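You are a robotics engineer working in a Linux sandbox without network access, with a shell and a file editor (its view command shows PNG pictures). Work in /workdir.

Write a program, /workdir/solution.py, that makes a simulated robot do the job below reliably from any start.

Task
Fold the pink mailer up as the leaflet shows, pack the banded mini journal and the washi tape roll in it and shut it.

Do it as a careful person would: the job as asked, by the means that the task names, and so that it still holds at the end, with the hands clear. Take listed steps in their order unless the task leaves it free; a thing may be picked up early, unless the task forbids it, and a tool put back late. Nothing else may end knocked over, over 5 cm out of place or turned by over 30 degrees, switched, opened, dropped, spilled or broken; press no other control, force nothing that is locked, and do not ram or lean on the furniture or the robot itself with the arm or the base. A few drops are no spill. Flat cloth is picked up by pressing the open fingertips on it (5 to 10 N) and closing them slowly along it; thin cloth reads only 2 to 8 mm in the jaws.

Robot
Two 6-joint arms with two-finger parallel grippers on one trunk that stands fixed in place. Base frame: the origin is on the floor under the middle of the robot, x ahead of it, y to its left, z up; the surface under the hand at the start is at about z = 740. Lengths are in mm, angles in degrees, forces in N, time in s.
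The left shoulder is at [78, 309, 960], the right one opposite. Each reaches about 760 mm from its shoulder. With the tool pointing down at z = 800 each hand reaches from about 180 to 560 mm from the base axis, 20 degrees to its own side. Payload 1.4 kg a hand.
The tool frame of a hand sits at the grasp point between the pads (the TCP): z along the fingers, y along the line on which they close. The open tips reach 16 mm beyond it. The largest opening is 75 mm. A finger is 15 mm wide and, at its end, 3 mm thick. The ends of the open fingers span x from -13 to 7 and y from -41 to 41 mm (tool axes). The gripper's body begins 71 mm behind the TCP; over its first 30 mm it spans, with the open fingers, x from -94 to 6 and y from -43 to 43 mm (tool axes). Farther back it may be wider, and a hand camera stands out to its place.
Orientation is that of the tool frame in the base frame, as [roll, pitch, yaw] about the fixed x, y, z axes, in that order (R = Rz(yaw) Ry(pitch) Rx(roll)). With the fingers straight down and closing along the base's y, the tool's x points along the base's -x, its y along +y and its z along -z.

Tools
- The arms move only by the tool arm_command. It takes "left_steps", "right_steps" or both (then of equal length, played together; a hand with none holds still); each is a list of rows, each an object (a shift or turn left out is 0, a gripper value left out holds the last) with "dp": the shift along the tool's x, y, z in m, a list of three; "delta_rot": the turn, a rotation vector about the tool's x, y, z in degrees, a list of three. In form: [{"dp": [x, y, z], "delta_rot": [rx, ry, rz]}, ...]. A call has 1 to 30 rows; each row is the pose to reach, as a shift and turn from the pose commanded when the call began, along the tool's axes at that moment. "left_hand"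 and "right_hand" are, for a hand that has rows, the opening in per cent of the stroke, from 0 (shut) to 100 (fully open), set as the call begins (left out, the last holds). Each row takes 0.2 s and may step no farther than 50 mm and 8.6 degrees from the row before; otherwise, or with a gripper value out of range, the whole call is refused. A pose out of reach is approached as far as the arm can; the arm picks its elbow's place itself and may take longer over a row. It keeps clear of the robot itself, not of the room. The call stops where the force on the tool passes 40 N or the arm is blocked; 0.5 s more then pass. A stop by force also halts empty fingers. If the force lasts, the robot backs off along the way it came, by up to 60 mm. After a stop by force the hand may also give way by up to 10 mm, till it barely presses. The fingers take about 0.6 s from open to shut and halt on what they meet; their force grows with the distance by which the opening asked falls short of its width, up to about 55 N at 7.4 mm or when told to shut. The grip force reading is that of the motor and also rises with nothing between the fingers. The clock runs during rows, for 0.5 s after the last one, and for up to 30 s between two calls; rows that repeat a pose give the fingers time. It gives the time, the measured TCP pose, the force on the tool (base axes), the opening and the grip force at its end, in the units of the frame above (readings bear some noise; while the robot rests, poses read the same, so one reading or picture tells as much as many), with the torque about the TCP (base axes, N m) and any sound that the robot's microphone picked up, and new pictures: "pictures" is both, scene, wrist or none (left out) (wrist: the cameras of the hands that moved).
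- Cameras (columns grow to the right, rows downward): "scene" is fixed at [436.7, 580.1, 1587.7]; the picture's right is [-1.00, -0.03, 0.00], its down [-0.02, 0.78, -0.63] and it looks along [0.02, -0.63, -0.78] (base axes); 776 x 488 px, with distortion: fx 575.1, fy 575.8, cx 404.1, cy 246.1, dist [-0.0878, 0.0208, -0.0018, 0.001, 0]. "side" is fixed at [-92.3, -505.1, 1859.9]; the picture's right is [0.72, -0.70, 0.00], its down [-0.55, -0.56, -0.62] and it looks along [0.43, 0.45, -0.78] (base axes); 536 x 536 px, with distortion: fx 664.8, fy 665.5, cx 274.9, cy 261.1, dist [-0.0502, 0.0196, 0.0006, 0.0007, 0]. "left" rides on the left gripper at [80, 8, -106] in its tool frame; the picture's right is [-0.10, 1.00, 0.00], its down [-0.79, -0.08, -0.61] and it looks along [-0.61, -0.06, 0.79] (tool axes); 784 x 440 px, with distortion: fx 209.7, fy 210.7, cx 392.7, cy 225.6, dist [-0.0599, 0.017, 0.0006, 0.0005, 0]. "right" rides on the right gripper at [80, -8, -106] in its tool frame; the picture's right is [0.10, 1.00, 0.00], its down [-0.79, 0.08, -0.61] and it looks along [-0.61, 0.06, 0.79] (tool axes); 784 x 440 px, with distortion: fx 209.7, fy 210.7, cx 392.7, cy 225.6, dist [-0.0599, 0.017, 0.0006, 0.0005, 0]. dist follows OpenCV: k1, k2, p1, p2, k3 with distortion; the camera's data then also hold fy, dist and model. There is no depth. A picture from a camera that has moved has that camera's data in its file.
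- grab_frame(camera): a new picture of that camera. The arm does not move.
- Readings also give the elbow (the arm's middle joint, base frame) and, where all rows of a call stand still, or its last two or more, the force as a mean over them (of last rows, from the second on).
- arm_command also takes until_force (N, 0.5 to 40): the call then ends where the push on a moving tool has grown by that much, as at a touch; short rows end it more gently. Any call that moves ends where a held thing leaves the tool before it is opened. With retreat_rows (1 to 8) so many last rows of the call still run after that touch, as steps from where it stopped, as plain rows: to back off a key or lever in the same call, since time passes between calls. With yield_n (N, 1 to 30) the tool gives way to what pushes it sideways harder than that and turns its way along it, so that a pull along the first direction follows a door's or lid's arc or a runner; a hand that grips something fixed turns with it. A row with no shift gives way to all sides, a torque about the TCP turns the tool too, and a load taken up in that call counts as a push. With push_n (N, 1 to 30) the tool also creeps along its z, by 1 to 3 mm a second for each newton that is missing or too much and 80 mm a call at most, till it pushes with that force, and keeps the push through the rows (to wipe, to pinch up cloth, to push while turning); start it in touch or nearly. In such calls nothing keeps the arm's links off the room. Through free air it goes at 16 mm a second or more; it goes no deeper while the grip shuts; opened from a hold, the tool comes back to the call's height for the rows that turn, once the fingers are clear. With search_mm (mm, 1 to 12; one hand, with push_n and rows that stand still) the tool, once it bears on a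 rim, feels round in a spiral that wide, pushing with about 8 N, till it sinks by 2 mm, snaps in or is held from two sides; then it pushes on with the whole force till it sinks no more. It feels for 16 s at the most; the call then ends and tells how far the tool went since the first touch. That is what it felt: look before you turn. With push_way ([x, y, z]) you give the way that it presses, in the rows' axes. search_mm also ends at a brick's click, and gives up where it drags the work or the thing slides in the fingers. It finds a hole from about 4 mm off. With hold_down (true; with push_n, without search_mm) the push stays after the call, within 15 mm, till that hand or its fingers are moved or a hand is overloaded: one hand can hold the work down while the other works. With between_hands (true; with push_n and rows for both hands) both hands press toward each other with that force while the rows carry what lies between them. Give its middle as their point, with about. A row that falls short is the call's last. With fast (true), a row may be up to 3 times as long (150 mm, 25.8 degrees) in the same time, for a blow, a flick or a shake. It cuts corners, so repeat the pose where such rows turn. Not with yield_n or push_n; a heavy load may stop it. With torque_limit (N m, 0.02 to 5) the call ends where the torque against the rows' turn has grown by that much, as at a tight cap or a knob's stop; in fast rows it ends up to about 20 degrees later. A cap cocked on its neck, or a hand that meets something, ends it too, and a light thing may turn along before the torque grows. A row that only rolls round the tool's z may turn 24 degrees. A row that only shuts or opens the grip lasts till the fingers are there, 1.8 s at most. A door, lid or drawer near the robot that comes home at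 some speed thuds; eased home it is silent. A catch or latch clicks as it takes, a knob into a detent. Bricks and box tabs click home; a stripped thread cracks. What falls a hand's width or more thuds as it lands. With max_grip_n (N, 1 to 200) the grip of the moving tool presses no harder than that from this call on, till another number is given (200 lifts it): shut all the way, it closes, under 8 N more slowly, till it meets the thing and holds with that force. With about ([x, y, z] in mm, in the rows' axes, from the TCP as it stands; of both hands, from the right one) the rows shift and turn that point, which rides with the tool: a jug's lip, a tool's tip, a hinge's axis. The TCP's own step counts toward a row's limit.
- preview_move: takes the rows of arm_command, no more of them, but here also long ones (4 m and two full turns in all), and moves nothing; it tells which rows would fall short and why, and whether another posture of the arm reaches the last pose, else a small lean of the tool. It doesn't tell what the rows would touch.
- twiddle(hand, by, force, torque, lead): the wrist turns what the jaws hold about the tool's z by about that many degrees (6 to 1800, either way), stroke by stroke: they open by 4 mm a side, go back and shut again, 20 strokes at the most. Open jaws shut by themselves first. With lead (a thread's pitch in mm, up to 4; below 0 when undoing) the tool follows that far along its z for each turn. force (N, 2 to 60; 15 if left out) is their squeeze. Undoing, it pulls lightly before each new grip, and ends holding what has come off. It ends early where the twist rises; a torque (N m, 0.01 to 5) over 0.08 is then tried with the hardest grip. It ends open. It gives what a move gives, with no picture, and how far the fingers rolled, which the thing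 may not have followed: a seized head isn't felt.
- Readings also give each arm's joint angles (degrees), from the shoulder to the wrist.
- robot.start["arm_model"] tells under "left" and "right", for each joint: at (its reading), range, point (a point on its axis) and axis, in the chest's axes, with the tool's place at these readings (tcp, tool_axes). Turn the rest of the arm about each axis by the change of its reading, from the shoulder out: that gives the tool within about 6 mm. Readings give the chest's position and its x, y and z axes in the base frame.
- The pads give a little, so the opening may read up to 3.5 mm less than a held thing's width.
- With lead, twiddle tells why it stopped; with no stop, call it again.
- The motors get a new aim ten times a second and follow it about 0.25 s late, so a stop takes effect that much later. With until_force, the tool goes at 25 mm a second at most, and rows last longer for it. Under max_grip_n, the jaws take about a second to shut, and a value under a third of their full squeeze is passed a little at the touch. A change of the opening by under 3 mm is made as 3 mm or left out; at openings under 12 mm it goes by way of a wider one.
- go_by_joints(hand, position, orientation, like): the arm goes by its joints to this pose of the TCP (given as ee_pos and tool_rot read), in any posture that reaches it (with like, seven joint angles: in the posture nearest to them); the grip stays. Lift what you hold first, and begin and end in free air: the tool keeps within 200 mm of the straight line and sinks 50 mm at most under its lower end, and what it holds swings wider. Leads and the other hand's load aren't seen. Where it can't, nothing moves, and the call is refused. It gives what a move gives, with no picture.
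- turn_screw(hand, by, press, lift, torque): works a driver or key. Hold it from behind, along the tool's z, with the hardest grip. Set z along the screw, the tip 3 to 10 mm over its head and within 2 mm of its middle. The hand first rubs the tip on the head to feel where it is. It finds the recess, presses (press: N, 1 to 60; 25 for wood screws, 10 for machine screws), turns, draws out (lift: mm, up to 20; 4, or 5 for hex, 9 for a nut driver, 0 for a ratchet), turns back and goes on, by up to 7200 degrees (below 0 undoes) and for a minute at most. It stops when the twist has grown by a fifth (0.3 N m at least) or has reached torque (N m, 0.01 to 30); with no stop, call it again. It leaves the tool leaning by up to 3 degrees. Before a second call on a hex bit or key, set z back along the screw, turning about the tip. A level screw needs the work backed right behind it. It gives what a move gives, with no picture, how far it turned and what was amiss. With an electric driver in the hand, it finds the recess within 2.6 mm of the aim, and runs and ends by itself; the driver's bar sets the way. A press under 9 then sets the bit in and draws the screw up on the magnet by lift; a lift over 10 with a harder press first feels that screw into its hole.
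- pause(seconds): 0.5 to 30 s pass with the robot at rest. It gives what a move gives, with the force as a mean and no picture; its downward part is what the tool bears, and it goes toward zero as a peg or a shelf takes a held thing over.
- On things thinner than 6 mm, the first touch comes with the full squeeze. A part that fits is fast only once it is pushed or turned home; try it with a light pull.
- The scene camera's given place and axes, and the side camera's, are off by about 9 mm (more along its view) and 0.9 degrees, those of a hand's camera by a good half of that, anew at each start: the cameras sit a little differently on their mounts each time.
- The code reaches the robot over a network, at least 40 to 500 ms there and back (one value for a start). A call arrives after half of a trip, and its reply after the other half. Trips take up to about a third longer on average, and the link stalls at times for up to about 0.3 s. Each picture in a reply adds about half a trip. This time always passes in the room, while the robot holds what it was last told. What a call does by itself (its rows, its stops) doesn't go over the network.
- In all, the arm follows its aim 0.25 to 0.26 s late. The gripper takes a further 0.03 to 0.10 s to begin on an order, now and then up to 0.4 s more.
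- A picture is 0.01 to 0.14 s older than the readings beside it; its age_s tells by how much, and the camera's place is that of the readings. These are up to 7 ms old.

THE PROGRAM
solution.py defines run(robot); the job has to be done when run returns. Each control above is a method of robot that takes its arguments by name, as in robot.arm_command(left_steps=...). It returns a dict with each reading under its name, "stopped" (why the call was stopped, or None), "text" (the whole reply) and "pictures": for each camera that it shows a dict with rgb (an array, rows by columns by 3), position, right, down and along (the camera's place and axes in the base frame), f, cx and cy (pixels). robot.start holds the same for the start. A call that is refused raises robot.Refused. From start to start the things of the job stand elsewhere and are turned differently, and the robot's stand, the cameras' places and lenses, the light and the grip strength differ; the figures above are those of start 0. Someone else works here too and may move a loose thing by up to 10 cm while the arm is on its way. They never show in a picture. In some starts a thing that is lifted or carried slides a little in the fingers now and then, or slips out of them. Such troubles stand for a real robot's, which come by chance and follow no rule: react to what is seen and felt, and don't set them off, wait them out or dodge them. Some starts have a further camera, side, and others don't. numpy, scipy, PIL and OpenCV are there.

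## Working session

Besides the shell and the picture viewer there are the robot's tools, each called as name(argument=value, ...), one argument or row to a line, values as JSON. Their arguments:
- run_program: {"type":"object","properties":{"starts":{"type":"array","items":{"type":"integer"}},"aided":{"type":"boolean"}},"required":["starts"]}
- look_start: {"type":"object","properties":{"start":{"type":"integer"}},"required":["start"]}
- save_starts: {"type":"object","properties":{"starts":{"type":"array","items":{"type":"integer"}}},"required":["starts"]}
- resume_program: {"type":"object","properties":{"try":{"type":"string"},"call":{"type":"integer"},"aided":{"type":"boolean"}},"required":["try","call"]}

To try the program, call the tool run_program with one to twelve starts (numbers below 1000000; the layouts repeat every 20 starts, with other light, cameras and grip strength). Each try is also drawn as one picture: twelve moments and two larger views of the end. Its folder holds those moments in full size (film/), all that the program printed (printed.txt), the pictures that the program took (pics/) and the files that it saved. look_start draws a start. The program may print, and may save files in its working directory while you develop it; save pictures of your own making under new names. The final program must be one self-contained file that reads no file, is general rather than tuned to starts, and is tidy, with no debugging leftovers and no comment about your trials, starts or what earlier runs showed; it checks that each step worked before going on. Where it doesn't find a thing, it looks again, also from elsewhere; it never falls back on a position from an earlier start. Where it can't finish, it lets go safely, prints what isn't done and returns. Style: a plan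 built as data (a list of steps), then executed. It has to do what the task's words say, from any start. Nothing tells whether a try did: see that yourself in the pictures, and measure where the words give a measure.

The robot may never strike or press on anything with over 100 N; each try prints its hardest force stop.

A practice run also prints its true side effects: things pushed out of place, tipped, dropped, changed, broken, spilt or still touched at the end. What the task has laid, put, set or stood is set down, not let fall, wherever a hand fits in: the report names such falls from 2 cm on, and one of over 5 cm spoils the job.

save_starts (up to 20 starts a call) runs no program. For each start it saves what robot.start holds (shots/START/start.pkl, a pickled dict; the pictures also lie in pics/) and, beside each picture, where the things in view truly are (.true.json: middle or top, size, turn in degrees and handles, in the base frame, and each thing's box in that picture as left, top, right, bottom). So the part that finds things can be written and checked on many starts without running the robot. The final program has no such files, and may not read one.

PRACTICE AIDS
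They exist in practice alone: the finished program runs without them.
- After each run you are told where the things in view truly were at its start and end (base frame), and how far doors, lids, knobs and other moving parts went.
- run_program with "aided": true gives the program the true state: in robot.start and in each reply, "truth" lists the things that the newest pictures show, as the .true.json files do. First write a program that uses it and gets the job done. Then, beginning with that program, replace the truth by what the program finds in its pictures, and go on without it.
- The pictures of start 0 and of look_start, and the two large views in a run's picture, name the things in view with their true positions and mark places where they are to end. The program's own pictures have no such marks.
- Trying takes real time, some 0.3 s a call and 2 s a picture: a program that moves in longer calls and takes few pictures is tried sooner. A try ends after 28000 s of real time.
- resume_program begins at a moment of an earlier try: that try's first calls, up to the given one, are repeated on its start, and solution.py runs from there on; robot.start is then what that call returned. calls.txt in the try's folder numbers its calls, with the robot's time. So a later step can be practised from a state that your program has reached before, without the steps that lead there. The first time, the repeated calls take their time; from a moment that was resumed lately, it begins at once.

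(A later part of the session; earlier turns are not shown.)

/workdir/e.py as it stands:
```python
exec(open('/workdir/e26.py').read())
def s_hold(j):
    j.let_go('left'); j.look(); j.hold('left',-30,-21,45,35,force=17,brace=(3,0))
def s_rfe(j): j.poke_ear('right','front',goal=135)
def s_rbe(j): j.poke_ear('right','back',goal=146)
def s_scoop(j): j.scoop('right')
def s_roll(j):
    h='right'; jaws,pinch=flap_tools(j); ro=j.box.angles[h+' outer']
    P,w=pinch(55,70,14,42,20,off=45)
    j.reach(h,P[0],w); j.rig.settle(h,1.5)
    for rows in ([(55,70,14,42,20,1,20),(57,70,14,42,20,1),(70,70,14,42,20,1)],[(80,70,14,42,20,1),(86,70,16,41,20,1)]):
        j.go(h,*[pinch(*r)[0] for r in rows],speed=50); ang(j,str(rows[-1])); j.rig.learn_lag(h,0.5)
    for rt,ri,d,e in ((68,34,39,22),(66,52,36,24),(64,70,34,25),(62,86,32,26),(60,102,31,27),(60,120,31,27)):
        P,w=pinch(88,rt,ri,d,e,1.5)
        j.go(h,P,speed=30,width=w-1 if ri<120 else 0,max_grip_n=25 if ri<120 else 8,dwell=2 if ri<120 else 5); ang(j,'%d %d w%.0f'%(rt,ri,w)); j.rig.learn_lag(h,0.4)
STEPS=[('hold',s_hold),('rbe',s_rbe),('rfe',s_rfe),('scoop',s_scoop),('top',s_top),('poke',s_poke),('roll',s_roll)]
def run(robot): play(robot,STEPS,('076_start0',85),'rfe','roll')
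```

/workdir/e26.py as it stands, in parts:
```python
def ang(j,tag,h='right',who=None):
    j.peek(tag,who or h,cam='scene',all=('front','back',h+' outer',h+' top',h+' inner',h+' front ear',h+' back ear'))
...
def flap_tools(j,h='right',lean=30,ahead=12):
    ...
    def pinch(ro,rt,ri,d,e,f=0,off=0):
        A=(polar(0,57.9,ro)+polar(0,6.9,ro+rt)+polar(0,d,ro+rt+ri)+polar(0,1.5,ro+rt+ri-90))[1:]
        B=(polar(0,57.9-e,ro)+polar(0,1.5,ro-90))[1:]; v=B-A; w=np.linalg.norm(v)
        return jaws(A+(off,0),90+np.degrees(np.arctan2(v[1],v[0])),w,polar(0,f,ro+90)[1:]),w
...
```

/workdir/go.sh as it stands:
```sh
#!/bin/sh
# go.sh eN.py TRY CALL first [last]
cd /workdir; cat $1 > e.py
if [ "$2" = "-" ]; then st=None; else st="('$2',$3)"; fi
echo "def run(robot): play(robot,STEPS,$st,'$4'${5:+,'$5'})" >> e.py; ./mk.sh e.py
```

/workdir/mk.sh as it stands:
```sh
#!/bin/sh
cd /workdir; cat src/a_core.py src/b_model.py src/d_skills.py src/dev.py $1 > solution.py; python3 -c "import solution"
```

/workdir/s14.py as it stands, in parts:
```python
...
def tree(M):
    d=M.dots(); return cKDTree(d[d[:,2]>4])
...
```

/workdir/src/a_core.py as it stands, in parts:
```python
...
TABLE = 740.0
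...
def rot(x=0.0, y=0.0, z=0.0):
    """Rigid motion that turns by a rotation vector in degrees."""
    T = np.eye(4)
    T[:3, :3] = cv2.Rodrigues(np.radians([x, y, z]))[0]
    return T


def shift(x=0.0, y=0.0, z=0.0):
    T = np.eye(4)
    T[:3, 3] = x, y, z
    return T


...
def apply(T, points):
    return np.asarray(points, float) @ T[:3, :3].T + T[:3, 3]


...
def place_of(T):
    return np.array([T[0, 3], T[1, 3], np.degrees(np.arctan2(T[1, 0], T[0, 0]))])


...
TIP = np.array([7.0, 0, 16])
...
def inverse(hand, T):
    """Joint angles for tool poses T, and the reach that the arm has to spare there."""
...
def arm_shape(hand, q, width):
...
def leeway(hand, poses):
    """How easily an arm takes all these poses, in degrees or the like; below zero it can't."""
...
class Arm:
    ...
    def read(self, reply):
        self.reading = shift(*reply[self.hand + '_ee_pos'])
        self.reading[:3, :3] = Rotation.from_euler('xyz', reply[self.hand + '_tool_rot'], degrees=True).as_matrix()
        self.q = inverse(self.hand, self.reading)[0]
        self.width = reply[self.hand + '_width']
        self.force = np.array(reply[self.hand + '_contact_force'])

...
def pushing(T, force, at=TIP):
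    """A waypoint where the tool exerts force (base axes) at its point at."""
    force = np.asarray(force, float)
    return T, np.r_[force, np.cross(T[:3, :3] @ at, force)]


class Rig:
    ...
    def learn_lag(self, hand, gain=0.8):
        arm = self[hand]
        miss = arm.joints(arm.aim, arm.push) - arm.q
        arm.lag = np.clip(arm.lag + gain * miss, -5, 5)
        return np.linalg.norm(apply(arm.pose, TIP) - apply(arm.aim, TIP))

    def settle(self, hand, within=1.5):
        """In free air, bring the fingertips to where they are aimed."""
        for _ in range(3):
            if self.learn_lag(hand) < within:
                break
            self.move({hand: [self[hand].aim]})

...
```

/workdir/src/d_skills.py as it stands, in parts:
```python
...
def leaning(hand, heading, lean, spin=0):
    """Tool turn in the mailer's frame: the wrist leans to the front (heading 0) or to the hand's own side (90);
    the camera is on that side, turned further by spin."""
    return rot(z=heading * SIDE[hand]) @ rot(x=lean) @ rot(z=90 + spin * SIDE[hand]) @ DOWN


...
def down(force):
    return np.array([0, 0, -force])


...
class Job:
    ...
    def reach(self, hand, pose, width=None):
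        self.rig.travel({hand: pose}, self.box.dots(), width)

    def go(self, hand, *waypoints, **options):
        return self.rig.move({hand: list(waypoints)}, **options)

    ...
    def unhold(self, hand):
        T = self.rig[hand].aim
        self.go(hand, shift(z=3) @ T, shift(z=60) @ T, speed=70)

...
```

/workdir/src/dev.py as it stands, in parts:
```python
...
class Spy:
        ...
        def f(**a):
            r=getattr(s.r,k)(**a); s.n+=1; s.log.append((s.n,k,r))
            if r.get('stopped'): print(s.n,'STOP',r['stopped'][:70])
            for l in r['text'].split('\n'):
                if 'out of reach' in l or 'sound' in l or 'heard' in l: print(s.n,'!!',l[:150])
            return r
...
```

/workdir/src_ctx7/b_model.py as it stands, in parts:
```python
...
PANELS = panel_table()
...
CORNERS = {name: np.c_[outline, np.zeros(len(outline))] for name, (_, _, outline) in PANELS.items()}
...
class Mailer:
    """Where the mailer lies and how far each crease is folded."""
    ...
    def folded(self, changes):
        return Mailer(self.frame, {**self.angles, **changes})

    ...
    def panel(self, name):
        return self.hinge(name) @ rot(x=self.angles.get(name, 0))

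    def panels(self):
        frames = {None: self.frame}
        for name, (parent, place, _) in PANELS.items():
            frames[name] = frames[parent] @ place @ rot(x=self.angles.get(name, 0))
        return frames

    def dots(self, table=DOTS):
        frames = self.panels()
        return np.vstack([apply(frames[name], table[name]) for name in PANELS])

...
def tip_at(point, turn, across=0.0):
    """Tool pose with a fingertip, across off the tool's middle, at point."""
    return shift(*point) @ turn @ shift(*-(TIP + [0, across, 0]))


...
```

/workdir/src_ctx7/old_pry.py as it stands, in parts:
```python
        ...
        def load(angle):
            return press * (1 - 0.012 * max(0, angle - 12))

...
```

resume_program(
  try="076_start0",
  call=85,
  aided=true,
)

```text
start 0: the program ran to its end; ended at 393 s after 78 calls; force stops 0; side effects: mailer is still touched; mailer right side is still touched; mailer right inner is still touched; picture: runs/077_start0/film.png
truly, at the start (base frame, mm): pink mailer middle [390.0, 70.0, 741.0], turned -108.0 degrees; banded mini journal middle [508.0, -229.0, 752.0], turned -5.0 degrees; pink mailer inside top [394.0, 69.0, 743.0], turned -108.0 degrees; washi tape roll middle [495.0, -323.0, 752.0], turned 171.0 degrees; order board middle [503.0, -269.0, 742.0], turned -9.0 degrees; pink mailer right inner wall middle [333.0, -102.0, 741.0], turned to -0.0 degrees (shut 90.0, open 0.0); pink mailer right wall top middle [343.0, -72.0, 741.0], turned to -0.0 degrees (shut 90.0, open 0.0); pink mailer right back ear middle [431.0, -57.0, 741.0], turned to 0.0 degrees (shut 90.0, open 0.0); pink mailer right outer wall middle [353.0, -42.0, 741.0], turned to -0.0 degrees (shut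 90.0, open 0.0); pink mailer right lid wing middle [511.0, -73.0, 741.0], turned to 0.0 degrees (shut 90.0, open 0.0); pink mailer right front ear middle [281.0, -7.0, 741.0], turned to -0.0 degrees (shut 90.0, open 0.0); pink mailer left front ear middle [349.0, 197.0, 741.0], turned to -0.0 degrees (shut 90.0, open 0.0); pink mailer back wall middle [467.0, 45.0, 741.0], turned to -0.0 degrees (shut 90.0, open 0.0); pink mailer left inner wall middle [447.0, 242.0, 741.0], turned to -0.0 degrees (shut 90.0, open 0.0); pink mailer lid middle [542.0, 20.0, 741.0], turned to -0.0 degrees (shut 90.0, open 0.0); pink mailer left wall top middle [437.0, 212.0, 741.0], turned to -0.0 degrees (shut 90.0, open 0.0)
truly, at the end (base frame, mm): pink mailer middle [358.0, 200.0, 741.0], turned -93.0 degrees; banded mini journal middle [508.0, -229.0, 752.0], turned -5.0 degrees; pink mailer inside top [362.0, 200.0, 743.0], turned -93.0 degrees; washi tape roll middle [495.0, -323.0, 752.0], turned 171.0 degrees; pink mailer right wall top middle [354.0, 115.0, 802.0], turned to 54.4 degrees (shut 90.0, open 0.0); pink mailer right inner wall middle [355.0, 129.0, 778.0], turned to 100.3 degrees (shut 90.0, open 0.0); pink mailer right outer wall middle [354.0, 112.0, 771.0], turned to 90.6 degrees (shut 90.0, open 0.0); pink mailer right front ear middle [319.0, 118.0, 773.0], turned to 93.0 degrees (shut 90.0, open 0.0); pink mailer front wall middle [300.0, 202.0, 770.0], turned to 77.7 degrees (shut 90.0, open 0.0); pink mailer right back ear middle [396.0, 114.0, 776.0], turned to 93.0 degrees (shut 90.0, open 0.0); pink mailer left front ear middle [304.0, 310.0, 768.0], turned to -4.4 degrees (shut 90.0, open 0.0); pink mailer left outer wall middle [363.0, 317.0,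 742.0], turned to 0.4 degrees (shut 90.0, open 0.0); pink mailer back wall middle [421.0, 197.0, 768.0], turned to 66.5 degrees (shut 90.0, open 0.0); pink mailer left back ear middle [429.0, 304.0, 765.0], turned to -9.6 degrees (shut 90.0, open 0.0); pink mailer right lid wing middle [449.0, 97.0, 840.0], turned to 0.1 degrees (shut 90.0, open 0.0); pink mailer left wall top middle [365.0, 349.0, 742.0], turned to 0.5 degrees (shut 90.0, open 0.0)
truly, parts that move: pink mailer right inner wall turns from 90 (shut) to 0 (open) degrees: -0 at the start, -0 to 100.3 on the way, 100.3 at the end; pink mailer right wall top turns from 90 (shut) to 0 (open) degrees: -0 at the start, -0 to 93 on the way, 54.4 at the end; pink mailer right back ear turns from 90 (shut) to 0 (open) degrees: 0 at the start, -6.3 to 154.8 on the way, 93 at the end; pink mailer right outer wall turns from 90 (shut) to 0 (open) degrees: -0 at the start, -0 to 93.7 on the way, 90.6 at the end; pink mailer right lid wing turns from 90 (shut) to 0 (open) degrees: 0 at the start, 0 to 0.1 on the way, 0.1 at the end; pink mailer right front ear turns from 90 (shut) to 0 (open) degrees: -0 at the start, -0.5 to 154.9 on the way, 93 at the end; pink mailer left front ear turns from 90 (shut) to 0 (open) degrees: -0 at the start, -4.5 to -0 on the way, -4.4 at the end; pink mailer back wall turns from 90 (shut) to 0 (open) degrees: -0 at the start, -0 to 75.9 on the way, 66.5 at the end
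 | err [-1.5 -2.6  3.2] F [ 2.3 -0.4  1.4] w 44.4
114 scoop ro=8 rt=12 ri=12 | err [ 8.  -3.1 -3.9] F [ 3.9 -0.9  2.4] w 44.4
116 scooped ro=6 rt=12 ri=12 | err [13.9 -2.5 -9.2] F [ 4.7 -2.2  1.2] w 44.4
119 bitten ro=18 rt=18 ri=15 | err [-9.7  6.7  8.5] F [-1.   0.2 -0.3] w 2.0
120 look ro=18 rt=18 ri=15
MARK 120 scoop
    [361 202 -92   0   0  -1] front=77 back=66 lfe=-4 lbe=-10 li=44 rfe=80 rbe=83 ro=18 rt=18 ri=15
122 down front=77 back=66 ro=10 rt=32 ri=19 rfe=80 rbe=83 moved [ 3 -2  0  0  0  0] | err [-3.3  2.4 -1.9] F [ 9.8 -1.2  2.6] w 2.0
125 top front=77 back=66 ro=3 rt=93 ri=5 rfe=80 rbe=83 moved [ 2 -2  0  0  0  0] | err [ 5.3  2.4 -7.8] F [12.  -0.3  2.5] w 2.3
127 raised front=77 back=66 ro=62 rt=30 ri=1 rfe=81 rbe=83 moved [ 2 -2  0  0  0 -1] | err [-8.7  1.1 -1.3] F [ 3.6 -1.5 -3.1] w 2.0
130 look ro=29 rt=43 ri=6 moved [ 2 -2  0  0  0 -1]
MARK 130 top
    [358 200 -93   0   0  -1] front=77 back=66 lfe=-4 lbe=-10 li=44 rfe=80 rbe=83 ro=29 rt=43 ri=6
135 60 front=77 back=66 ro=79 rt=44 ri=6 rfe=86 rbe=84 | err [-13.9   3.2  12.6] F [ 1.9 -1.5 -2.4] w 0.0
137 89 front=77 back=66 ro=90 rt=44 ri=6 rfe=90 rbe=91 | err [-2.5  2.   1.5] F [ 3.9 -0.6 -1. ] w 0.0
140 89 front=77 back=66 ro=90 rt=44 ri=6 rfe=90 rbe=91 | err [-2.3  1.6  1.3] F [2.  0.9 0.4] w 0.0
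142 look ro=51
MARK 142 poke
    [358 200 -93   0   0  -1] front=77 back=66 lfe=-4 lbe=-10 li=44 rfe=80 rbe=83 ro=51 rt=44 ri=6
148 (70, 70, 14, 42, 20, 1) front=77 back=66 ro=77 rt=66 ri=8 rfe=86 rbe=83 | err [-1.6  0.5  1.8] F [ 0.3 -0.3 -1.4] w 57.4
150 (86, 70, 16, 41, 20, 1) front=77 back=66 ro=86 rt=71 ri=11 rfe=88 rbe=88 | err [0.2 0.5 3. ] F [ 2.2 -0.8 -0.7] w 57.4
152 68 34 w50 front=77 back=66 ro=89 rt=72 ri=21 rfe=93 rbe=95 | err [0.9 0.6 5.7] F [ 2.6 -0.5  1.4] w 48.7
154 66 52 w42 front=78 back=66 ro=91 rt=71 ri=31 rfe=100 rbe=101 | err [-0.9  0.7  7.8] F [ 4.3 -1.   1.6] w 40.6
156 64 70 w34 front=78 back=67 ro=94 rt=66 ri=49 rfe=108 rbe=105 | err [-2.9  0.8  9.8] F [ 2.8 -1.1  4.1] w 32.8
158 62 86 w26 front=78 back=67 ro=93 rt=57 ri=74 rfe=104 rbe=100 | err [-3.1  0.7 10.5] F [ 2.4 -2.6  7.3] w 25.8
160 60 102 w19 front=78 back=67 ro=91 rt=56 ri=94 rfe=94 rbe=94 | err [-1.   1.  10.6] F [ 5.1 -2.3  7.9] w 18.3
162 60 120 w9 front=78 back=66 ro=91 rt=55 ri=100 rfe=93 rbe=93 | err [-4.8  1.7 10.6] F [ 5.2 -1.7  7.7] w 17.7
163 look rfe=93 rbe=93 ro=91 rt=54 ri=100
MARK 163 roll
    [358 200 -93   0   0  -1] front=78 back=66 lfe=-4 lbe=-10 li=44 rfe=93 rbe=93 ro=91 rt=54 ri=100
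```

```bash
cd /workdir; cat > ol.py <<'E'
import pickle,time,itertools
for _f in ('a_core','b_model','d_skills'): exec(open('/workdir/src/%s.py'%_f).read())
np.set_printoptions(precision=1, suppress=True, linewidth=200)
def state(run,n):
    d=pickle.load(open('/workdir/runs/%s/st_%d.pkl'%(run,n),'rb')); return Mailer(d['frame'],d['angles']),d
def room(hand,T,tree,width=0,other=None,skip=14):
    q=inverse(hand,T)[0]; b=arm_shape(hand,q,width); far=np.linalg.norm(b[:,:3]-apply(T,TIP),axis=1)>skip+width/2; c=b[far]
    r=[(tree.query(c[:,:3])[0]-c[:,3]-1.5).min(),(c[:,2]-c[:,3]-TABLE).min(),leeway(hand,[T])]
    if other is not None: r.append((np.linalg.norm(b[:,None,:3]-other[:,:3],axis=2)-other[:,3]-b[:,3:]).min())
    return np.array(r)
def search(hand,cases,other=None,width=0,H=range(-30,181,15),L=range(0,71,10),S=range(-180,180,20),top=5,wts=(1,1,0.7,0.3),skip=14):
    trees=[cKDTree(b.dots()) for b,_ in cases]; out=[]
    for h,l,s in itertools.product(H,L,S):
        Ts=[tip_at(p,rot(z=place_of(b.frame)[2])@leaning(hand,h,l,s)) for b,p in cases]
        if leeway(hand,Ts)<3: continue
        r=np.min([room(hand,T,t,width,other,skip) for T,t in zip(Ts,trees)],0); out.append(((r*wts[:len(r)]).min(),(h,l,s),r))
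    out.sort(key=lambda x:-x[0])
    for o in out[:top]: print('  %.1f'%o[0],o[1],o[2])
E
cat > o1.py <<'E'
from ol import *
B,d=state('077_start0',163); other=arm_shape('right',inverse('right',d['right']['aim'])[0],15)
def on(name,crease,p,angles): return [(b,apply(b.panel(name),p)) for b in [B.folded({crease:a}) for a in angles]]
print('front'); search('left',on('front','front',(35,45,-5),(76,92)),other)
print('back wall'); search('left',on('back','back',(-72,45,-5),(66,92)),other)
print('lid'); search('left',on('lid','back',(-60,60,-5),(66,92)),other)
print('wing'); search('left',on('lid','back',(-105,70,-5),(66,92)),other)
E
python3 o1.py
```

```text
front
  3.7 (60, 60, 20) [ 3.7 26.1  6.3 56.4]
  3.1 (45, 40, -140) [ 3.1 25.5  5.4 55.6]
  3.0 (60, 40, -180) [ 3.  13.9  6.3 39.9]
  2.9 (30, 30, -140) [ 3.7 41.4  4.2 20.9]
  2.8 (45, 30, 60) [ 2.8 51.3  8.4 10.3]
back wall
  3.0 (30, 60, 80) [ 3.  42.2  9.  51.1]
  2.3 (15, 50, 100) [ 2.3 39.1 10.3 15. ]
  1.8 (15, 60, 80) [ 1.8 42.2  3.5 22.5]
  1.8 (45, 70, 60) [ 1.8 28.7 15.1 71.3]
  1.1 (30, 50, 80) [ 1.1 43.4 13.5 45.4]
lid
  2.7 (45, 70, 80) [ 2.7 99.7  6.3 41.9]
  2.4 (30, 70, 60) [ 3.3 94.9  5.   8. ]
  2.0 (45, 70, 60) [ 2.  94.9 12.7 21.4]
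  1.1 (45, 60, 60) [  1.1 110.2  19.2  13. ]
  0.9 (45, 70, 40) [ 0.9 75.2 16.3 20.5]
wing
  4.0 (30, 70, 80) [  4.6 108.8   5.7  47.7]
  3.5 (15, 60, 100) [  4.5 111.5   5.1  24.2]
  3.2 (30, 60, 80) [  3.2 117.5  11.5  40. ]
  3.0 (15, 50, 100) [  3.  114.5   6.6  13.5]
  2.8 (30, 70, 60) [  2.8 104.    8.2  40. ]
```

```bash
cd /workdir; python3 - <<'E'
s=open('ol.py').read()
a=s.index('def room('); 
s=s[:a]+'''NM=list(PANELS); DT=[]
for n in NM:
    m=np.ones((420,400),np.uint8); cv2.fillPoly(m,[np.round(CORNERS[n][:,:2]+200).astype(np.int32)],0); DT.append(cv2.distanceTransform(m,cv2.DIST_L2,5))
DT=np.array(DT)
def dist(F,P):
    L=np.einsum('kji,knj->kni',F[:,:3,:3],P[None]-F[:,None,:3,3]); c=np.clip(np.round(L[...,:2]+200),0,399).astype(int)
    return np.hypot(DT[np.arange(len(F))[:,None],c[...,1],c[...,0]],L[...,2]).min(0)-1.5
def fine(width):
    b=[]
    for z in np.arange(14,-34,-3.):
        back=np.interp(-z,[-14,-7,0,11,22,33],[-2,-11,-20,-35,-50,-98]); r=np.interp(-z,[-14,-7,0,11,22,33],[3,4,5,8,12,15])/2
        for x in np.linspace(back+r,7-r,2+int((7-back)/5)): b+=[(x,s*(width/2+r),z-r+2,r) for s in (-1,1)]
    return np.array(b)
def room(hand,T,F,width=0,other=None,skip=0):
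    q=inverse(hand,T)[0]; b=arm_shape(hand,q,width); f=fine(width); f[:,:3]=apply(T,f[:,:3]); c=np.vstack([b,f]); c=c[np.linalg.norm(c[:,:3]-apply(T,TIP),axis=1)>skip]
    r=[(dist(F,c[:,:3])-c[:,3]).min(),(c[:,2]-c[:,3]-TABLE).min(),leeway(hand,[T])]
    if other is not None: r.append((np.linalg.norm(b[:,None,:3]-other[:,:3],axis=2)-other[:,3]-b[:,3:]).min())
    return np.array(r)
def frames(b): P=b.panels(); return np.array([P[n] for n in NM])
def search(hand,cases,other=None,width=0,H=range(-30,181,15),L=range(0,81,10),S=range(-180,180,20),top=4,wts=(1,1,0.7,0.3),skip=0):
    trees=[frames(b) for b,_ in cases]; out=[]
    for h,l,s in itertools.product(H,L,S):
        Ts=[tip_at(p,rot(z=place_of(b.frame)[2])@leaning(hand,h,l,s)) for b,p in cases]
        if leeway(hand,Ts)<2: continue
        r=np.min([room(hand,T,t,width,other,skip) for T,t in zip(Ts,trees)],0); out.append(((r*wts[:len(r)]).min(),(h,l,s),r))
    out.sort(key=lambda x:-x[0])
    for o in out[:top]: print('  %.1f'%o[0],o[1],o[2])
'''
open('ol.py','w').write(s)
s=open('o1.py').read().replace(",-5)",",-12)")+"print('flap'); search('left',on('flap','back',(-50,38,-12),(66,92)),other)\nprint('ear'); search('left',on('back','back',(-100,40,-12),(66,92)),other)\n"
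open('o1.py','w').write(s)
E
python3 o1.py
```

```text
front
  7.0 (45, 30, -140) [ 7.9 37.1 10.  37.2]
  6.7 (60, 40, -160) [ 8.  14.4  9.6 49.9]
  6.6 (60, 30, -160) [ 6.6 33.3 14.  24.9]
  6.5 (75, 40, 160) [ 6.5 14.4  9.4 46.6]
back wall
  -0.4 (90, 60, -100) [ -0.4  32.9  10.2 136.1]
  -0.8 (90, 60, -120) [ -0.8   8.   10.5 139.4]
  -2.2 (90, 50, -140) [ -2.2   2.7  23.  118.8]
  -3.3 (165, 20, -160) [-3.3 33.4  3.5 59.9]
lid
  0.3 (105, 30, -120) [ 0.3 99.5  3.1 85.8]
  -1.8 (90, 50, -100) [ -1.8  99.6   8.4 114.1]
  -2.0 (105, 30, -140) [-2.  98.7  5.2 71.4]
  -2.3 (120, 20, -160) [-2.3 99.6  3.9 49.1]
wing
  4.8 (120, 10, -140) [  4.8 110.2   7.1  78.9]
  4.6 (120, 10, -120) [  5.4 110.5   6.6 102.2]
  4.6 (90, 30, -100) [  4.6 109.8   9.4 131.9]
  4.4 (105, 10, -120) [  4.4 110.5  11.6  84.5]
flap
  2.5 (75, 70, -100) [  2.5 150.9  18.2  85.3]
  2.2 (75, 20, -80) [  2.2 172.6   7.4  82.3]
  2.2 (75, 80, -120) [  2.2 107.2   4.2  85.5]
  2.1 (60, 10, -60) [  2.1 172.9   6.3  77.2]
ear
  2.6 (105, 40, -120) [  2.6  28.    7.3 126.2]
  2.5 (120, 30, -140) [  2.5  28.    6.6 112. ]
  2.4 (120, 30, -160) [  2.4  24.2   8.2 106.7]
  1.8 (105, 40, -140) [  1.8  14.7   8.3 133.6]
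```

```bash
cd /workdir; cat > e28.py <<'E'
exec(open('/workdir/e26.py').read())
def pusher(j,h,name,crease,p,turn):
    def at(a,f=0,off=4):
        b=j.box.folded({crease:a}); P=b.panel(name); T=tip_at(apply(P,(*p,-off)),rot(z=place_of(b.frame)[2])@leaning(h,*turn)); return pushing(T,P[:3,2]*f)
    return at
def s_back(j):
    h='right'; jaws,pinch=flap_tools(j); j.rig[h].lag*=0.3
    j.go(h,pinch(88,58,110,28,24,1)[0],speed=30); ang(j,'eased')
    j.unhold('left'); ang(j,'unheld'); at=pusher(j,'left','lid','back',(-98,70),(95,25,-105)); a=j.box.angles['back']
    j.reach('left',at(a-2,off=22)[0],0); j.rig.settle('left',2)
    j.go('left',at(a),at(78,1),speed=40); ang(j,'78',who='left')
    j.go('left',at(90,1.5),speed=40); ang(j,'90',who='left'); j.rig.learn_lag('left',0.7); j.go('left',at(92,1.5),speed=40); ang(j,'92',who='left')
    j.go(h,pinch(89,62,118,28,26,0)[0],width=0,max_grip_n=30,dwell=5); ang(j,'30N')
    j.rig['left'].lag*=0; j.go('left',at(75,off=15),shift(z=30)@at(66,off=25)[0],speed=40); ang(j,'off')
def s_front(j):
    h='right'; jaws,pinch=flap_tools(j); at=pusher(j,'left','front','front',(35,45),(60,30,-160)); a=j.box.angles['front']
    j.reach('left',at(a-2,off=20)[0],0); j.rig.settle('left',2)
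    j.go('left',at(a),at(84,4),speed=30); ang(j,'84',who='left')
    j.go('left',at(90,7),speed=30); ang(j,'90',who='left')
    j.go('left',at(92,10),speed=30); ang(j,'92',who='left')
    T=pinch(89,75,105,28,28,0)[0][0]
    j.go(h,T,width=0,max_grip_n=8,dwell=5); ang(j,'8N')
    j.go(h,pushing(shift(z=-4)@T,down(13)),speed=15,dwell=3); ang(j,'down')
    j.go(h,pushing(shift(z=-4)@T,down(13)),width=0,max_grip_n=200,dwell=5); ang(j,'55N')
STEPS=[('back',s_back),('front',s_front)]
E
./go.sh e28.py 077_start0 163 back front
```

```text
(no output)
```

resume_program(
  try="077_start0",
  call=163,
  aided=true,
)

```text
start 0: the program ran to its end; ended at 446 s after 36 calls; force stops 0; side effects: mailer right side is still touched; mailer right inner is still touched; picture: runs/078_start0/film.png
truly, at the start (base frame, mm): pink mailer middle [390.0, 70.0, 741.0], turned -108.0 degrees; banded mini journal middle [508.0, -229.0, 752.0], turned -5.0 degrees; pink mailer inside top [394.0, 69.0, 743.0], turned -108.0 degrees; washi tape roll middle [495.0, -323.0, 752.0], turned 171.0 degrees; order board middle [503.0, -269.0, 742.0], turned -9.0 degrees; pink mailer right inner wall middle [333.0, -102.0, 741.0], turned to -0.0 degrees (shut 90.0, open 0.0); pink mailer right wall top middle [343.0, -72.0, 741.0], turned to -0.0 degrees (shut 90.0, open 0.0); pink mailer right back ear middle [431.0, -57.0, 741.0], turned to 0.0 degrees (shut 90.0, open 0.0); pink mailer right outer wall middle [353.0, -42.0, 741.0], turned to -0.0 degrees (shut 90.0, open 0.0); pink mailer right lid wing middle [511.0, -73.0, 741.0], turned to 0.0 degrees (shut 90.0, open 0.0); pink mailer right front ear middle [281.0, -7.0, 741.0], turned to -0.0 degrees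 (shut 90.0, open 0.0); pink mailer left front ear middle [349.0, 197.0, 741.0], turned to -0.0 degrees (shut 90.0, open 0.0); pink mailer back wall middle [467.0, 45.0, 741.0], turned to -0.0 degrees (shut 90.0, open 0.0); pink mailer left inner wall middle [447.0, 242.0, 741.0], turned to -0.0 degrees (shut 90.0, open 0.0); pink mailer lid middle [542.0, 20.0, 741.0], turned to -0.0 degrees (shut 90.0, open 0.0); pink mailer left wall top middle [437.0, 212.0, 741.0], turned to -0.0 degrees (shut 90.0, open 0.0)
truly, at the end (base frame, mm): pink mailer middle [372.0, 212.0, 746.0], turned -93.0 degrees; banded mini journal middle [508.0, -229.0, 752.0], turned -5.0 degrees; pink mailer inside top [376.0, 212.0, 747.0], turned -93.0 degrees; washi tape roll middle [495.0, -323.0, 752.0], turned 171.0 degrees; pink mailer right wall top middle [367.0, 124.0, 802.0], turned to 49.9 degrees (shut 90.0, open 0.0); pink mailer right inner wall middle [368.0, 135.0, 777.0], turned to 114.4 degrees (shut 90.0, open 0.0); pink mailer right outer wall middle [367.0, 123.0, 771.0], turned to 89.6 degrees (shut 90.0, open 0.0); pink mailer right front ear middle [336.0, 128.0, 770.0], turned to 89.4 degrees (shut 90.0, open 0.0); pink mailer right back ear middle [408.0, 123.0, 776.0], turned to 89.2 degrees (shut 90.0, open 0.0); pink mailer left front ear middle [323.0, 321.0, 778.0], turned to -4.4 degrees (shut 90.0, open 0.0); pink mailer front wall middle [318.0, 214.0, 774.0], turned to 86.5 degrees (shut 90.0, open 0.0); pink mailer left outer wall middle [378.0, 329.0, 751.0], turned to 0.0 degrees (shut 90.0, open 0.0); pink mailer right lid wing middle [456.0, 105.0, 842.0], turned to 0.1 degrees (shut 90.0, open 0.0); pink mailer left wall top middle [380.0, 362.0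, 753.0], turned to 0.5 degrees (shut 90.0, open 0.0); pink mailer back wall middle [434.0, 208.0, 773.0], turned to 67.6 degrees (shut 90.0, open 0.0); pink mailer left back ear middle [443.0, 314.0, 775.0], turned to -9.5 degrees (shut 90.0, open 0.0)
truly, parts that move: pink mailer right inner wall turns from 90 (shut) to 0 (open) degrees: -0 at the start, -0 to 114.4 on the way, 114.4 at the end; pink mailer right wall top turns from 90 (shut) to 0 (open) degrees: -0 at the start, -0 to 93 on the way, 49.9 at the end; pink mailer right back ear turns from 90 (shut) to 0 (open) degrees: 0 at the start, 0 to 104.6 on the way, 89.2 at the end; pink mailer right outer wall turns from 90 (shut) to 0 (open) degrees: -0 at the start, -0 to 93.7 on the way, 89.6 at the end; pink mailer right lid wing turns from 90 (shut) to 0 (open) degrees: 0 at the start, 0 to 0.1 on the way, 0.1 at the end; pink mailer right front ear turns from 90 (shut) to 0 (open) degrees: -0 at the start, -0.5 to 154.9 on the way, 89.4 at the end; pink mailer left front ear turns from 90 (shut) to 0 (open) degrees: -0 at the start, -4.5 to -0 on the way, -4.4 at the end; pink mailer back wall turns from 90 (shut) to 0 (open) degrees: -0 at the start, -0 to 67.8 on the way, 67.6 at the end
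rt=54 ri=100 rfe=90 rbe=90 | err [-1.4  3.   8. ] F [-4.5  1.5  2.9] w 17.7
167 unheld front=78 back=66 ro=89 rt=53 ri=103 rfe=89 rbe=89 moved [-4  1  0  0  0  0] | err [-4.6  3.4  7.8] F [-0.2 -0.3  3.3] w 16.5
  route lack 8 [41.4 56.6 66.9  1.1] [ 20.1  98.7 205.2 111.7]
173 78 front=78 back=67 ro=89 rt=52 ri=105 rfe=89 rbe=89 moved [-6 -3  2  0  1  3] | err [-3.   2.4 -1.6] F [-1.8  1.2  0.3] w 0.0
175 90 front=78 back=67 ro=89 rt=52 ri=105 rfe=89 rbe=89 moved [ -9 -10   2   0   1   7] | err [-9.1  4.7 -3.2] F [-2.9  4.6 -0.6] w 0.0
177 92 front=78 back=67 ro=89 rt=51 ri=106 rfe=89 rbe=89 moved [ -9 -12   3   1   2   7] | err [-7.   3.5 -1.4] F [-3.   4.4 -0.2] w 0.0
179 30N front=78 back=68 ro=89 rt=48 ri=112 rfe=89 rbe=89 moved [ -9 -14   4   0   2   8] | err [-8.9  1.7  9.8] F [ 0.3 -1.6  3.7] w 14.5
181 off front=78 back=68 ro=89 rt=47 ri=113 rfe=89 rbe=89 moved [ -9 -14   4   0   2   8] | err [-8.9  1.8  9.8] F [-2.  -0.3  3.9] w 14.5
182 look lid=3 rfe=89 rbe=89 rt=47 ri=113 moved [ -9 -13   3   0   2   8]
MARK 182 back
    [345 210 -85   0   2  -1] front=78 back=68 lid=3 lfe=-4 lbe=-10 li=44 rfe=89 rbe=89 ro=89 rt=47 ri=113
  route lack 13 [ 41.8 129.3 203.9 124. ] [18.3 30.9  4.7 56.7]
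188 84 front=78 back=68 ro=90 rt=47 ri=113 rfe=89 rbe=89 moved [-1 13  4  0  2 -6] | err [-7.3 13.2  7. ] F [ 0.9 -0.4 -0.9] w 0.0
190 90 front=78 back=68 ro=90 rt=47 ri=114 rfe=89 rbe=89 moved [  2  30   6   0   3 -13] | err [-12.7  29.6  10.6] F [ 0.9 -2.1 -0.5] w 0.0
192 92 front=78 back=68 ro=90 rt=47 ri=114 rfe=89 rbe=89 moved [  5  38   6  -1   3 -16] | err [-16.9  39.8  14. ] F [ 0.7 -2.3  1. ] w 0.0
194 8N front=87 back=68 ro=89 rt=46 ri=110 rfe=89 rbe=89 moved [  4  32  -3   0  -2 -12] | err [-5.5 13.5 11.7] F [-0.   0.9  3.7] w 15.7
195 !! right hand out of reach, approached as far as the arm can: row 8 (row 8: the arm would meet the robot's body; short by 7.0 mm and 1.0 degrees)
196 down front=87 back=68 ro=89 rt=48 ri=110 rfe=89 rbe=89 moved [  3  31  -3   0  -2 -12] | err [0. 0. 0.] F [ 3.1 -1.8 16. ] w 15.7
197 !! right hand out of reach, approached as far as the arm can: row 1 (row 1: the arm would meet the robot's body; short by 25.0 mm and 4.0 degrees)
198 55N front=86 back=68 ro=90 rt=50 ri=114 rfe=89 rbe=89 moved [ 0 27  1  0  1 -8] | err [0. 0. 0.] F [ 0.3 -0.3 15.5] w 12.8
199 look front=86 rt=50 moved [ 0 27  1  0  1 -8]
MARK 199 front
    [372 212 -93   0   3  -1] front=86 back=68 lid=3 lfe=-4 lbe=-10 li=44 rfe=89 rbe=89 ro=90 rt=50 ri=114
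```

```bash
cd /workdir; for r in 048 050 052 053 054 055 056 057 058; do echo "== $r"; grep -h -E "front=|back=" runs/${r}_start0/printed.txt 2>/dev/null | cut -c1-150 | head -14; done
```

```text
== 048
== 050
    [354 171 -93  -2   0  -1] front=80 back=69 li=49
70 poked front=100 moved [-5 12 -1  2  0  1] | err [ 9.9 -8.5 -4.4] F [ 2.5 -1.3  1.2] w 0.0
77 poked back=77 lo=3 rbe=36 moved [-2 -4  9  0 -5 -1] | err [15.9 10.3 -7.5] F [ 3.5 -0.3  0.6] w 0.0
    [355 176 -93   0   0   0] front=80 back=78 li=50 rbe=22
== 052
77 a0 h18 r34 a3 front=89 rfe=11 | err [1.5 6.2 3.3] F [ 1.3 -1.6 -0. ] w 0.0
79 a19 h16 r32 a11 front=93 rfe=14 | err [-0.3  0.3  0.1] F [ 2.5 -2.2 -0.3] w 0.0
81 a39 h14 r31 a23 front=95 rfe=27 | err [ 0.5 -3.5 -2.2] F [ 3.2 -2.4 -0.3] w 0.0
83 a58 h15 r30 a23 front=95 rfe=30 | err [  6.7 -12.5  -3.1] F [ 5.4 -4.5  1.9] w 0.0
85 a77 h15 r31 a38 front=97 rfe=30 moved [-3  4  1  0  0  2] | err [ 12.4 -11.1  -2.5] F [ 6.2 -1.6  6. ] w 0.0
87 a96 h11 r37 a68 front=95 rfe=31 moved [-13  13   0   0   0   8] | err [12.5  2.4 -4. ] F [14.5 -6.8  7.7] w 0.0
89 a116 h12 r36 a81 front=95 rfe=31 moved [-18  16   0   0   0   9] | err [15.2  5.1 -3.5] F [17.6 -4.1  8.6] w 0.0
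91 a135 h11 r36 a86 front=95 rfe=32 moved [-20  16   0   0   0   9] | err [21.6 10.2 -3. ] F [23.5 -5.9 14.9] w 0.0
102 a19 h10 r34 a11 back=75 rbe=17 | err [ 1.5 -2.5 -5. ] F [-2.1  7.9 -3.9] w 0.0
104 a39 h15 r32 a23 back=75 rbe=28 | err [ 1.2  2.8 -2.5] F [-0.4  7.4 -2.8] w 0.0
106 a58 h17 r29 a43 back=75 rbe=47 | err [ 0.2  4.3 -0.9] F [-0.3  5.8 -1.5] w 0.0
108 a77 h18 r31 a67 back=75 rbe=71 | err [0.  2.2 1.4] F [-0.8  3.7 -1.9] w 0.0
110 a96 h19 r31 a90 back=75 rbe=95 | err [-1.3  1.7  2.1] F [1.1 0.9 1.3] w 0.0
112 a116 h17 r34 a108 back=74 rbe=111 | err [-0.9 -1.1  1.3] F [ 0.5  0.9 -0.6] w 0.0
== 053
89 look back=67 rbe=71
    [355 171 -93   0   0  -1] front=77 back=67 li=49 rfe=67 rbe=71
138 a20 h9 r33 a10 back=80 lbe=11 | err [ 0.6  0.9 -2.8] F [ 0.8  0.8 -0.2] w 0.0
141 a60 h12 r30 a43 back=82 lbe=61 | err [-1.3  5.3 -0.4] F [-2.6  2.6 -1.6] w 0.0
144 a100 h13 r37 a94 back=79 lbe=112 | err [ 2.  -3.8  1.1] F [-2.   0.2 -0.9] w 0.0
147 a140 h13 r32 a131 back=72 lfe=80 lbe=143 | err [-0.9  0.9  0.9] F [-1.3 -0.1  1.1] w 0.0
149 look back=69 lbe=75
    [355 171 -93   0   0  -1] front=76 back=69 lfe=77 lbe=75 li=49 rfe=67 rbe=71
== 054
    [354 171 -92   0   0  -1] front=74 back=69 lfe=77 lbe=75 lo=41 li=49 rfe=67 rbe=71
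    [354 171 -92   0   0  -1] front=73 back=69 lfe=80 lbe=78 lo=66 lt=14 li=80 rfe=67 rbe=71
== 055
    [362 219 -98  35   0  -1] front=3 back=86 lbe=-10 li=49 rbe=-6
    [357 218 -65 -32   2  -2] back=79 lbe=-10 li=44 rbe=-6
55 twisted front=138 back~65 lfe=-4 lo=-1 rfe=-13 moved [ -7   0 -18 -10   4   5] | err [-3.4  8.2 -7.2] F [ 2.6 -3.3  0.7] w 2.9
    [362 203 -92   0   0   0] front=84 back=67 lfe=-4 lbe=-10 li=44 rbe=-6
== 056
66 hold front=76 | err [ 1.7 -4.6 -3.2] F [ 1.1 -0.4 13.9] w 0.0
68 look front=76
76 a20 h14 r31 a15 back=85 lbe=0 | err [ 2.7 -0.8  2.4] F [-2.9  6.  -2.9] w 0.0
83 a140 h2 r61 a131 back=79 lbe=133 moved [ 2  0  0  0  0 -1] | err [ 18.  -23.2  -0.7] F [0.5 0.2 3.1] w 0.0
85 look back=65 lbe=56 moved [ 3  3  0  0  0 -3]
    [365 200 -95   0   0  -1] front=76 back=65 lfe=75 lbe=56 li=46 rbe=-6
130 a20 h6 r37 a11 back=72 rbe=18 | err [ 3.4 -0.8 -5.6] F [-0.6  3.3 -1.5] w 0.0
137 a140 h16 r32 a135 back=72 rbe=133 | err [-0.1  3.   4.2] F [ 3.4 -2.9  1.5] w 0.0
139 look back=72
    [365 200 -95   0   0  -1] front=76 back=72 lfe=75 lbe=56 li=46 rfe=64 rbe=70
    [365 200 -95   0   0  -1] front=76 back=72 lfe=75 lbe=56 li=46 rfe=64 rbe=70 rt=9 ri=6
== 057
    [365 200 -95   0   0  -1] front=76 back=72 lfe=75 lbe=56 li=46 rfe=64 rbe=70 rt=31 ri=6
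164 raised front=73 ro=33 rt=58 ri=15 moved [-12   3   2  -2   0   1] | err [0. 0. 0.] F [-0.9  1.   0.8] w 2.3
165 settled front=73 ro=33 rt=58 ri=15 moved [-12   3   2  -2   0   1] | err [0. 0. 0.] F [-0.9  1.   0.8] w 2.3
168 look front=71 ro=17 moved [-25   8   0   0   0  -1]
    [375 224 -96   0   0  -1] front=71 back=72 lfe=75 lbe=56 li=46 rfe=64 rbe=70 ro=17 rt=32 ri=7
    [369 217 -94   0   0  -1] front=71 back=90 lfe=75 lbe=82 li=45 rfe=64 rbe=70 ro=8 rt=28 ri=7
    [371 215 -93   0   0  -1] front=72 back=90 lfe=74 lbe=81 li=45 rfe=64 rbe=71 ro=8 rt=77 ri=7
== 058
    [365 200 -95   0   0  -1] front=76 back=72 lfe=75 lbe=56 li=46 rfe=64 rbe=70 rt=26 ri=5
166 raised front=71 rfe=76 rbe=77 ro=59 rt=28 ri=7 | err [ 9.1 -2.4 -3.8] F [ 8.6 -5.5 -2.8] w 2.0
170 settled front=71 rfe=79 rbe=79 ro=64 rt=24 | err [ 4.1 -1.6 -0.6] F [ 3.9 -1.  -0.1] w 2.0
173 look front=71 ro=30 ri=8
    [365 199 -95   0   0  -1] front=71 back=72 lfe=75 lbe=56 li=46 rfe=64 rbe=70 ro=30 rt=27 ri=8
    [361 193 -94   0   0  -1] front=71 back=91 lfe=75 lbe=83 li=46 rfe=64 rbe=70 ro=4 rt=32 ri=8
    [363 198 -94   0   0  -1] front=83 back=92 lfe=75 lbe=84 li=46 rfe=50 rbe=67 ro=4 rt=90 ri=90
```

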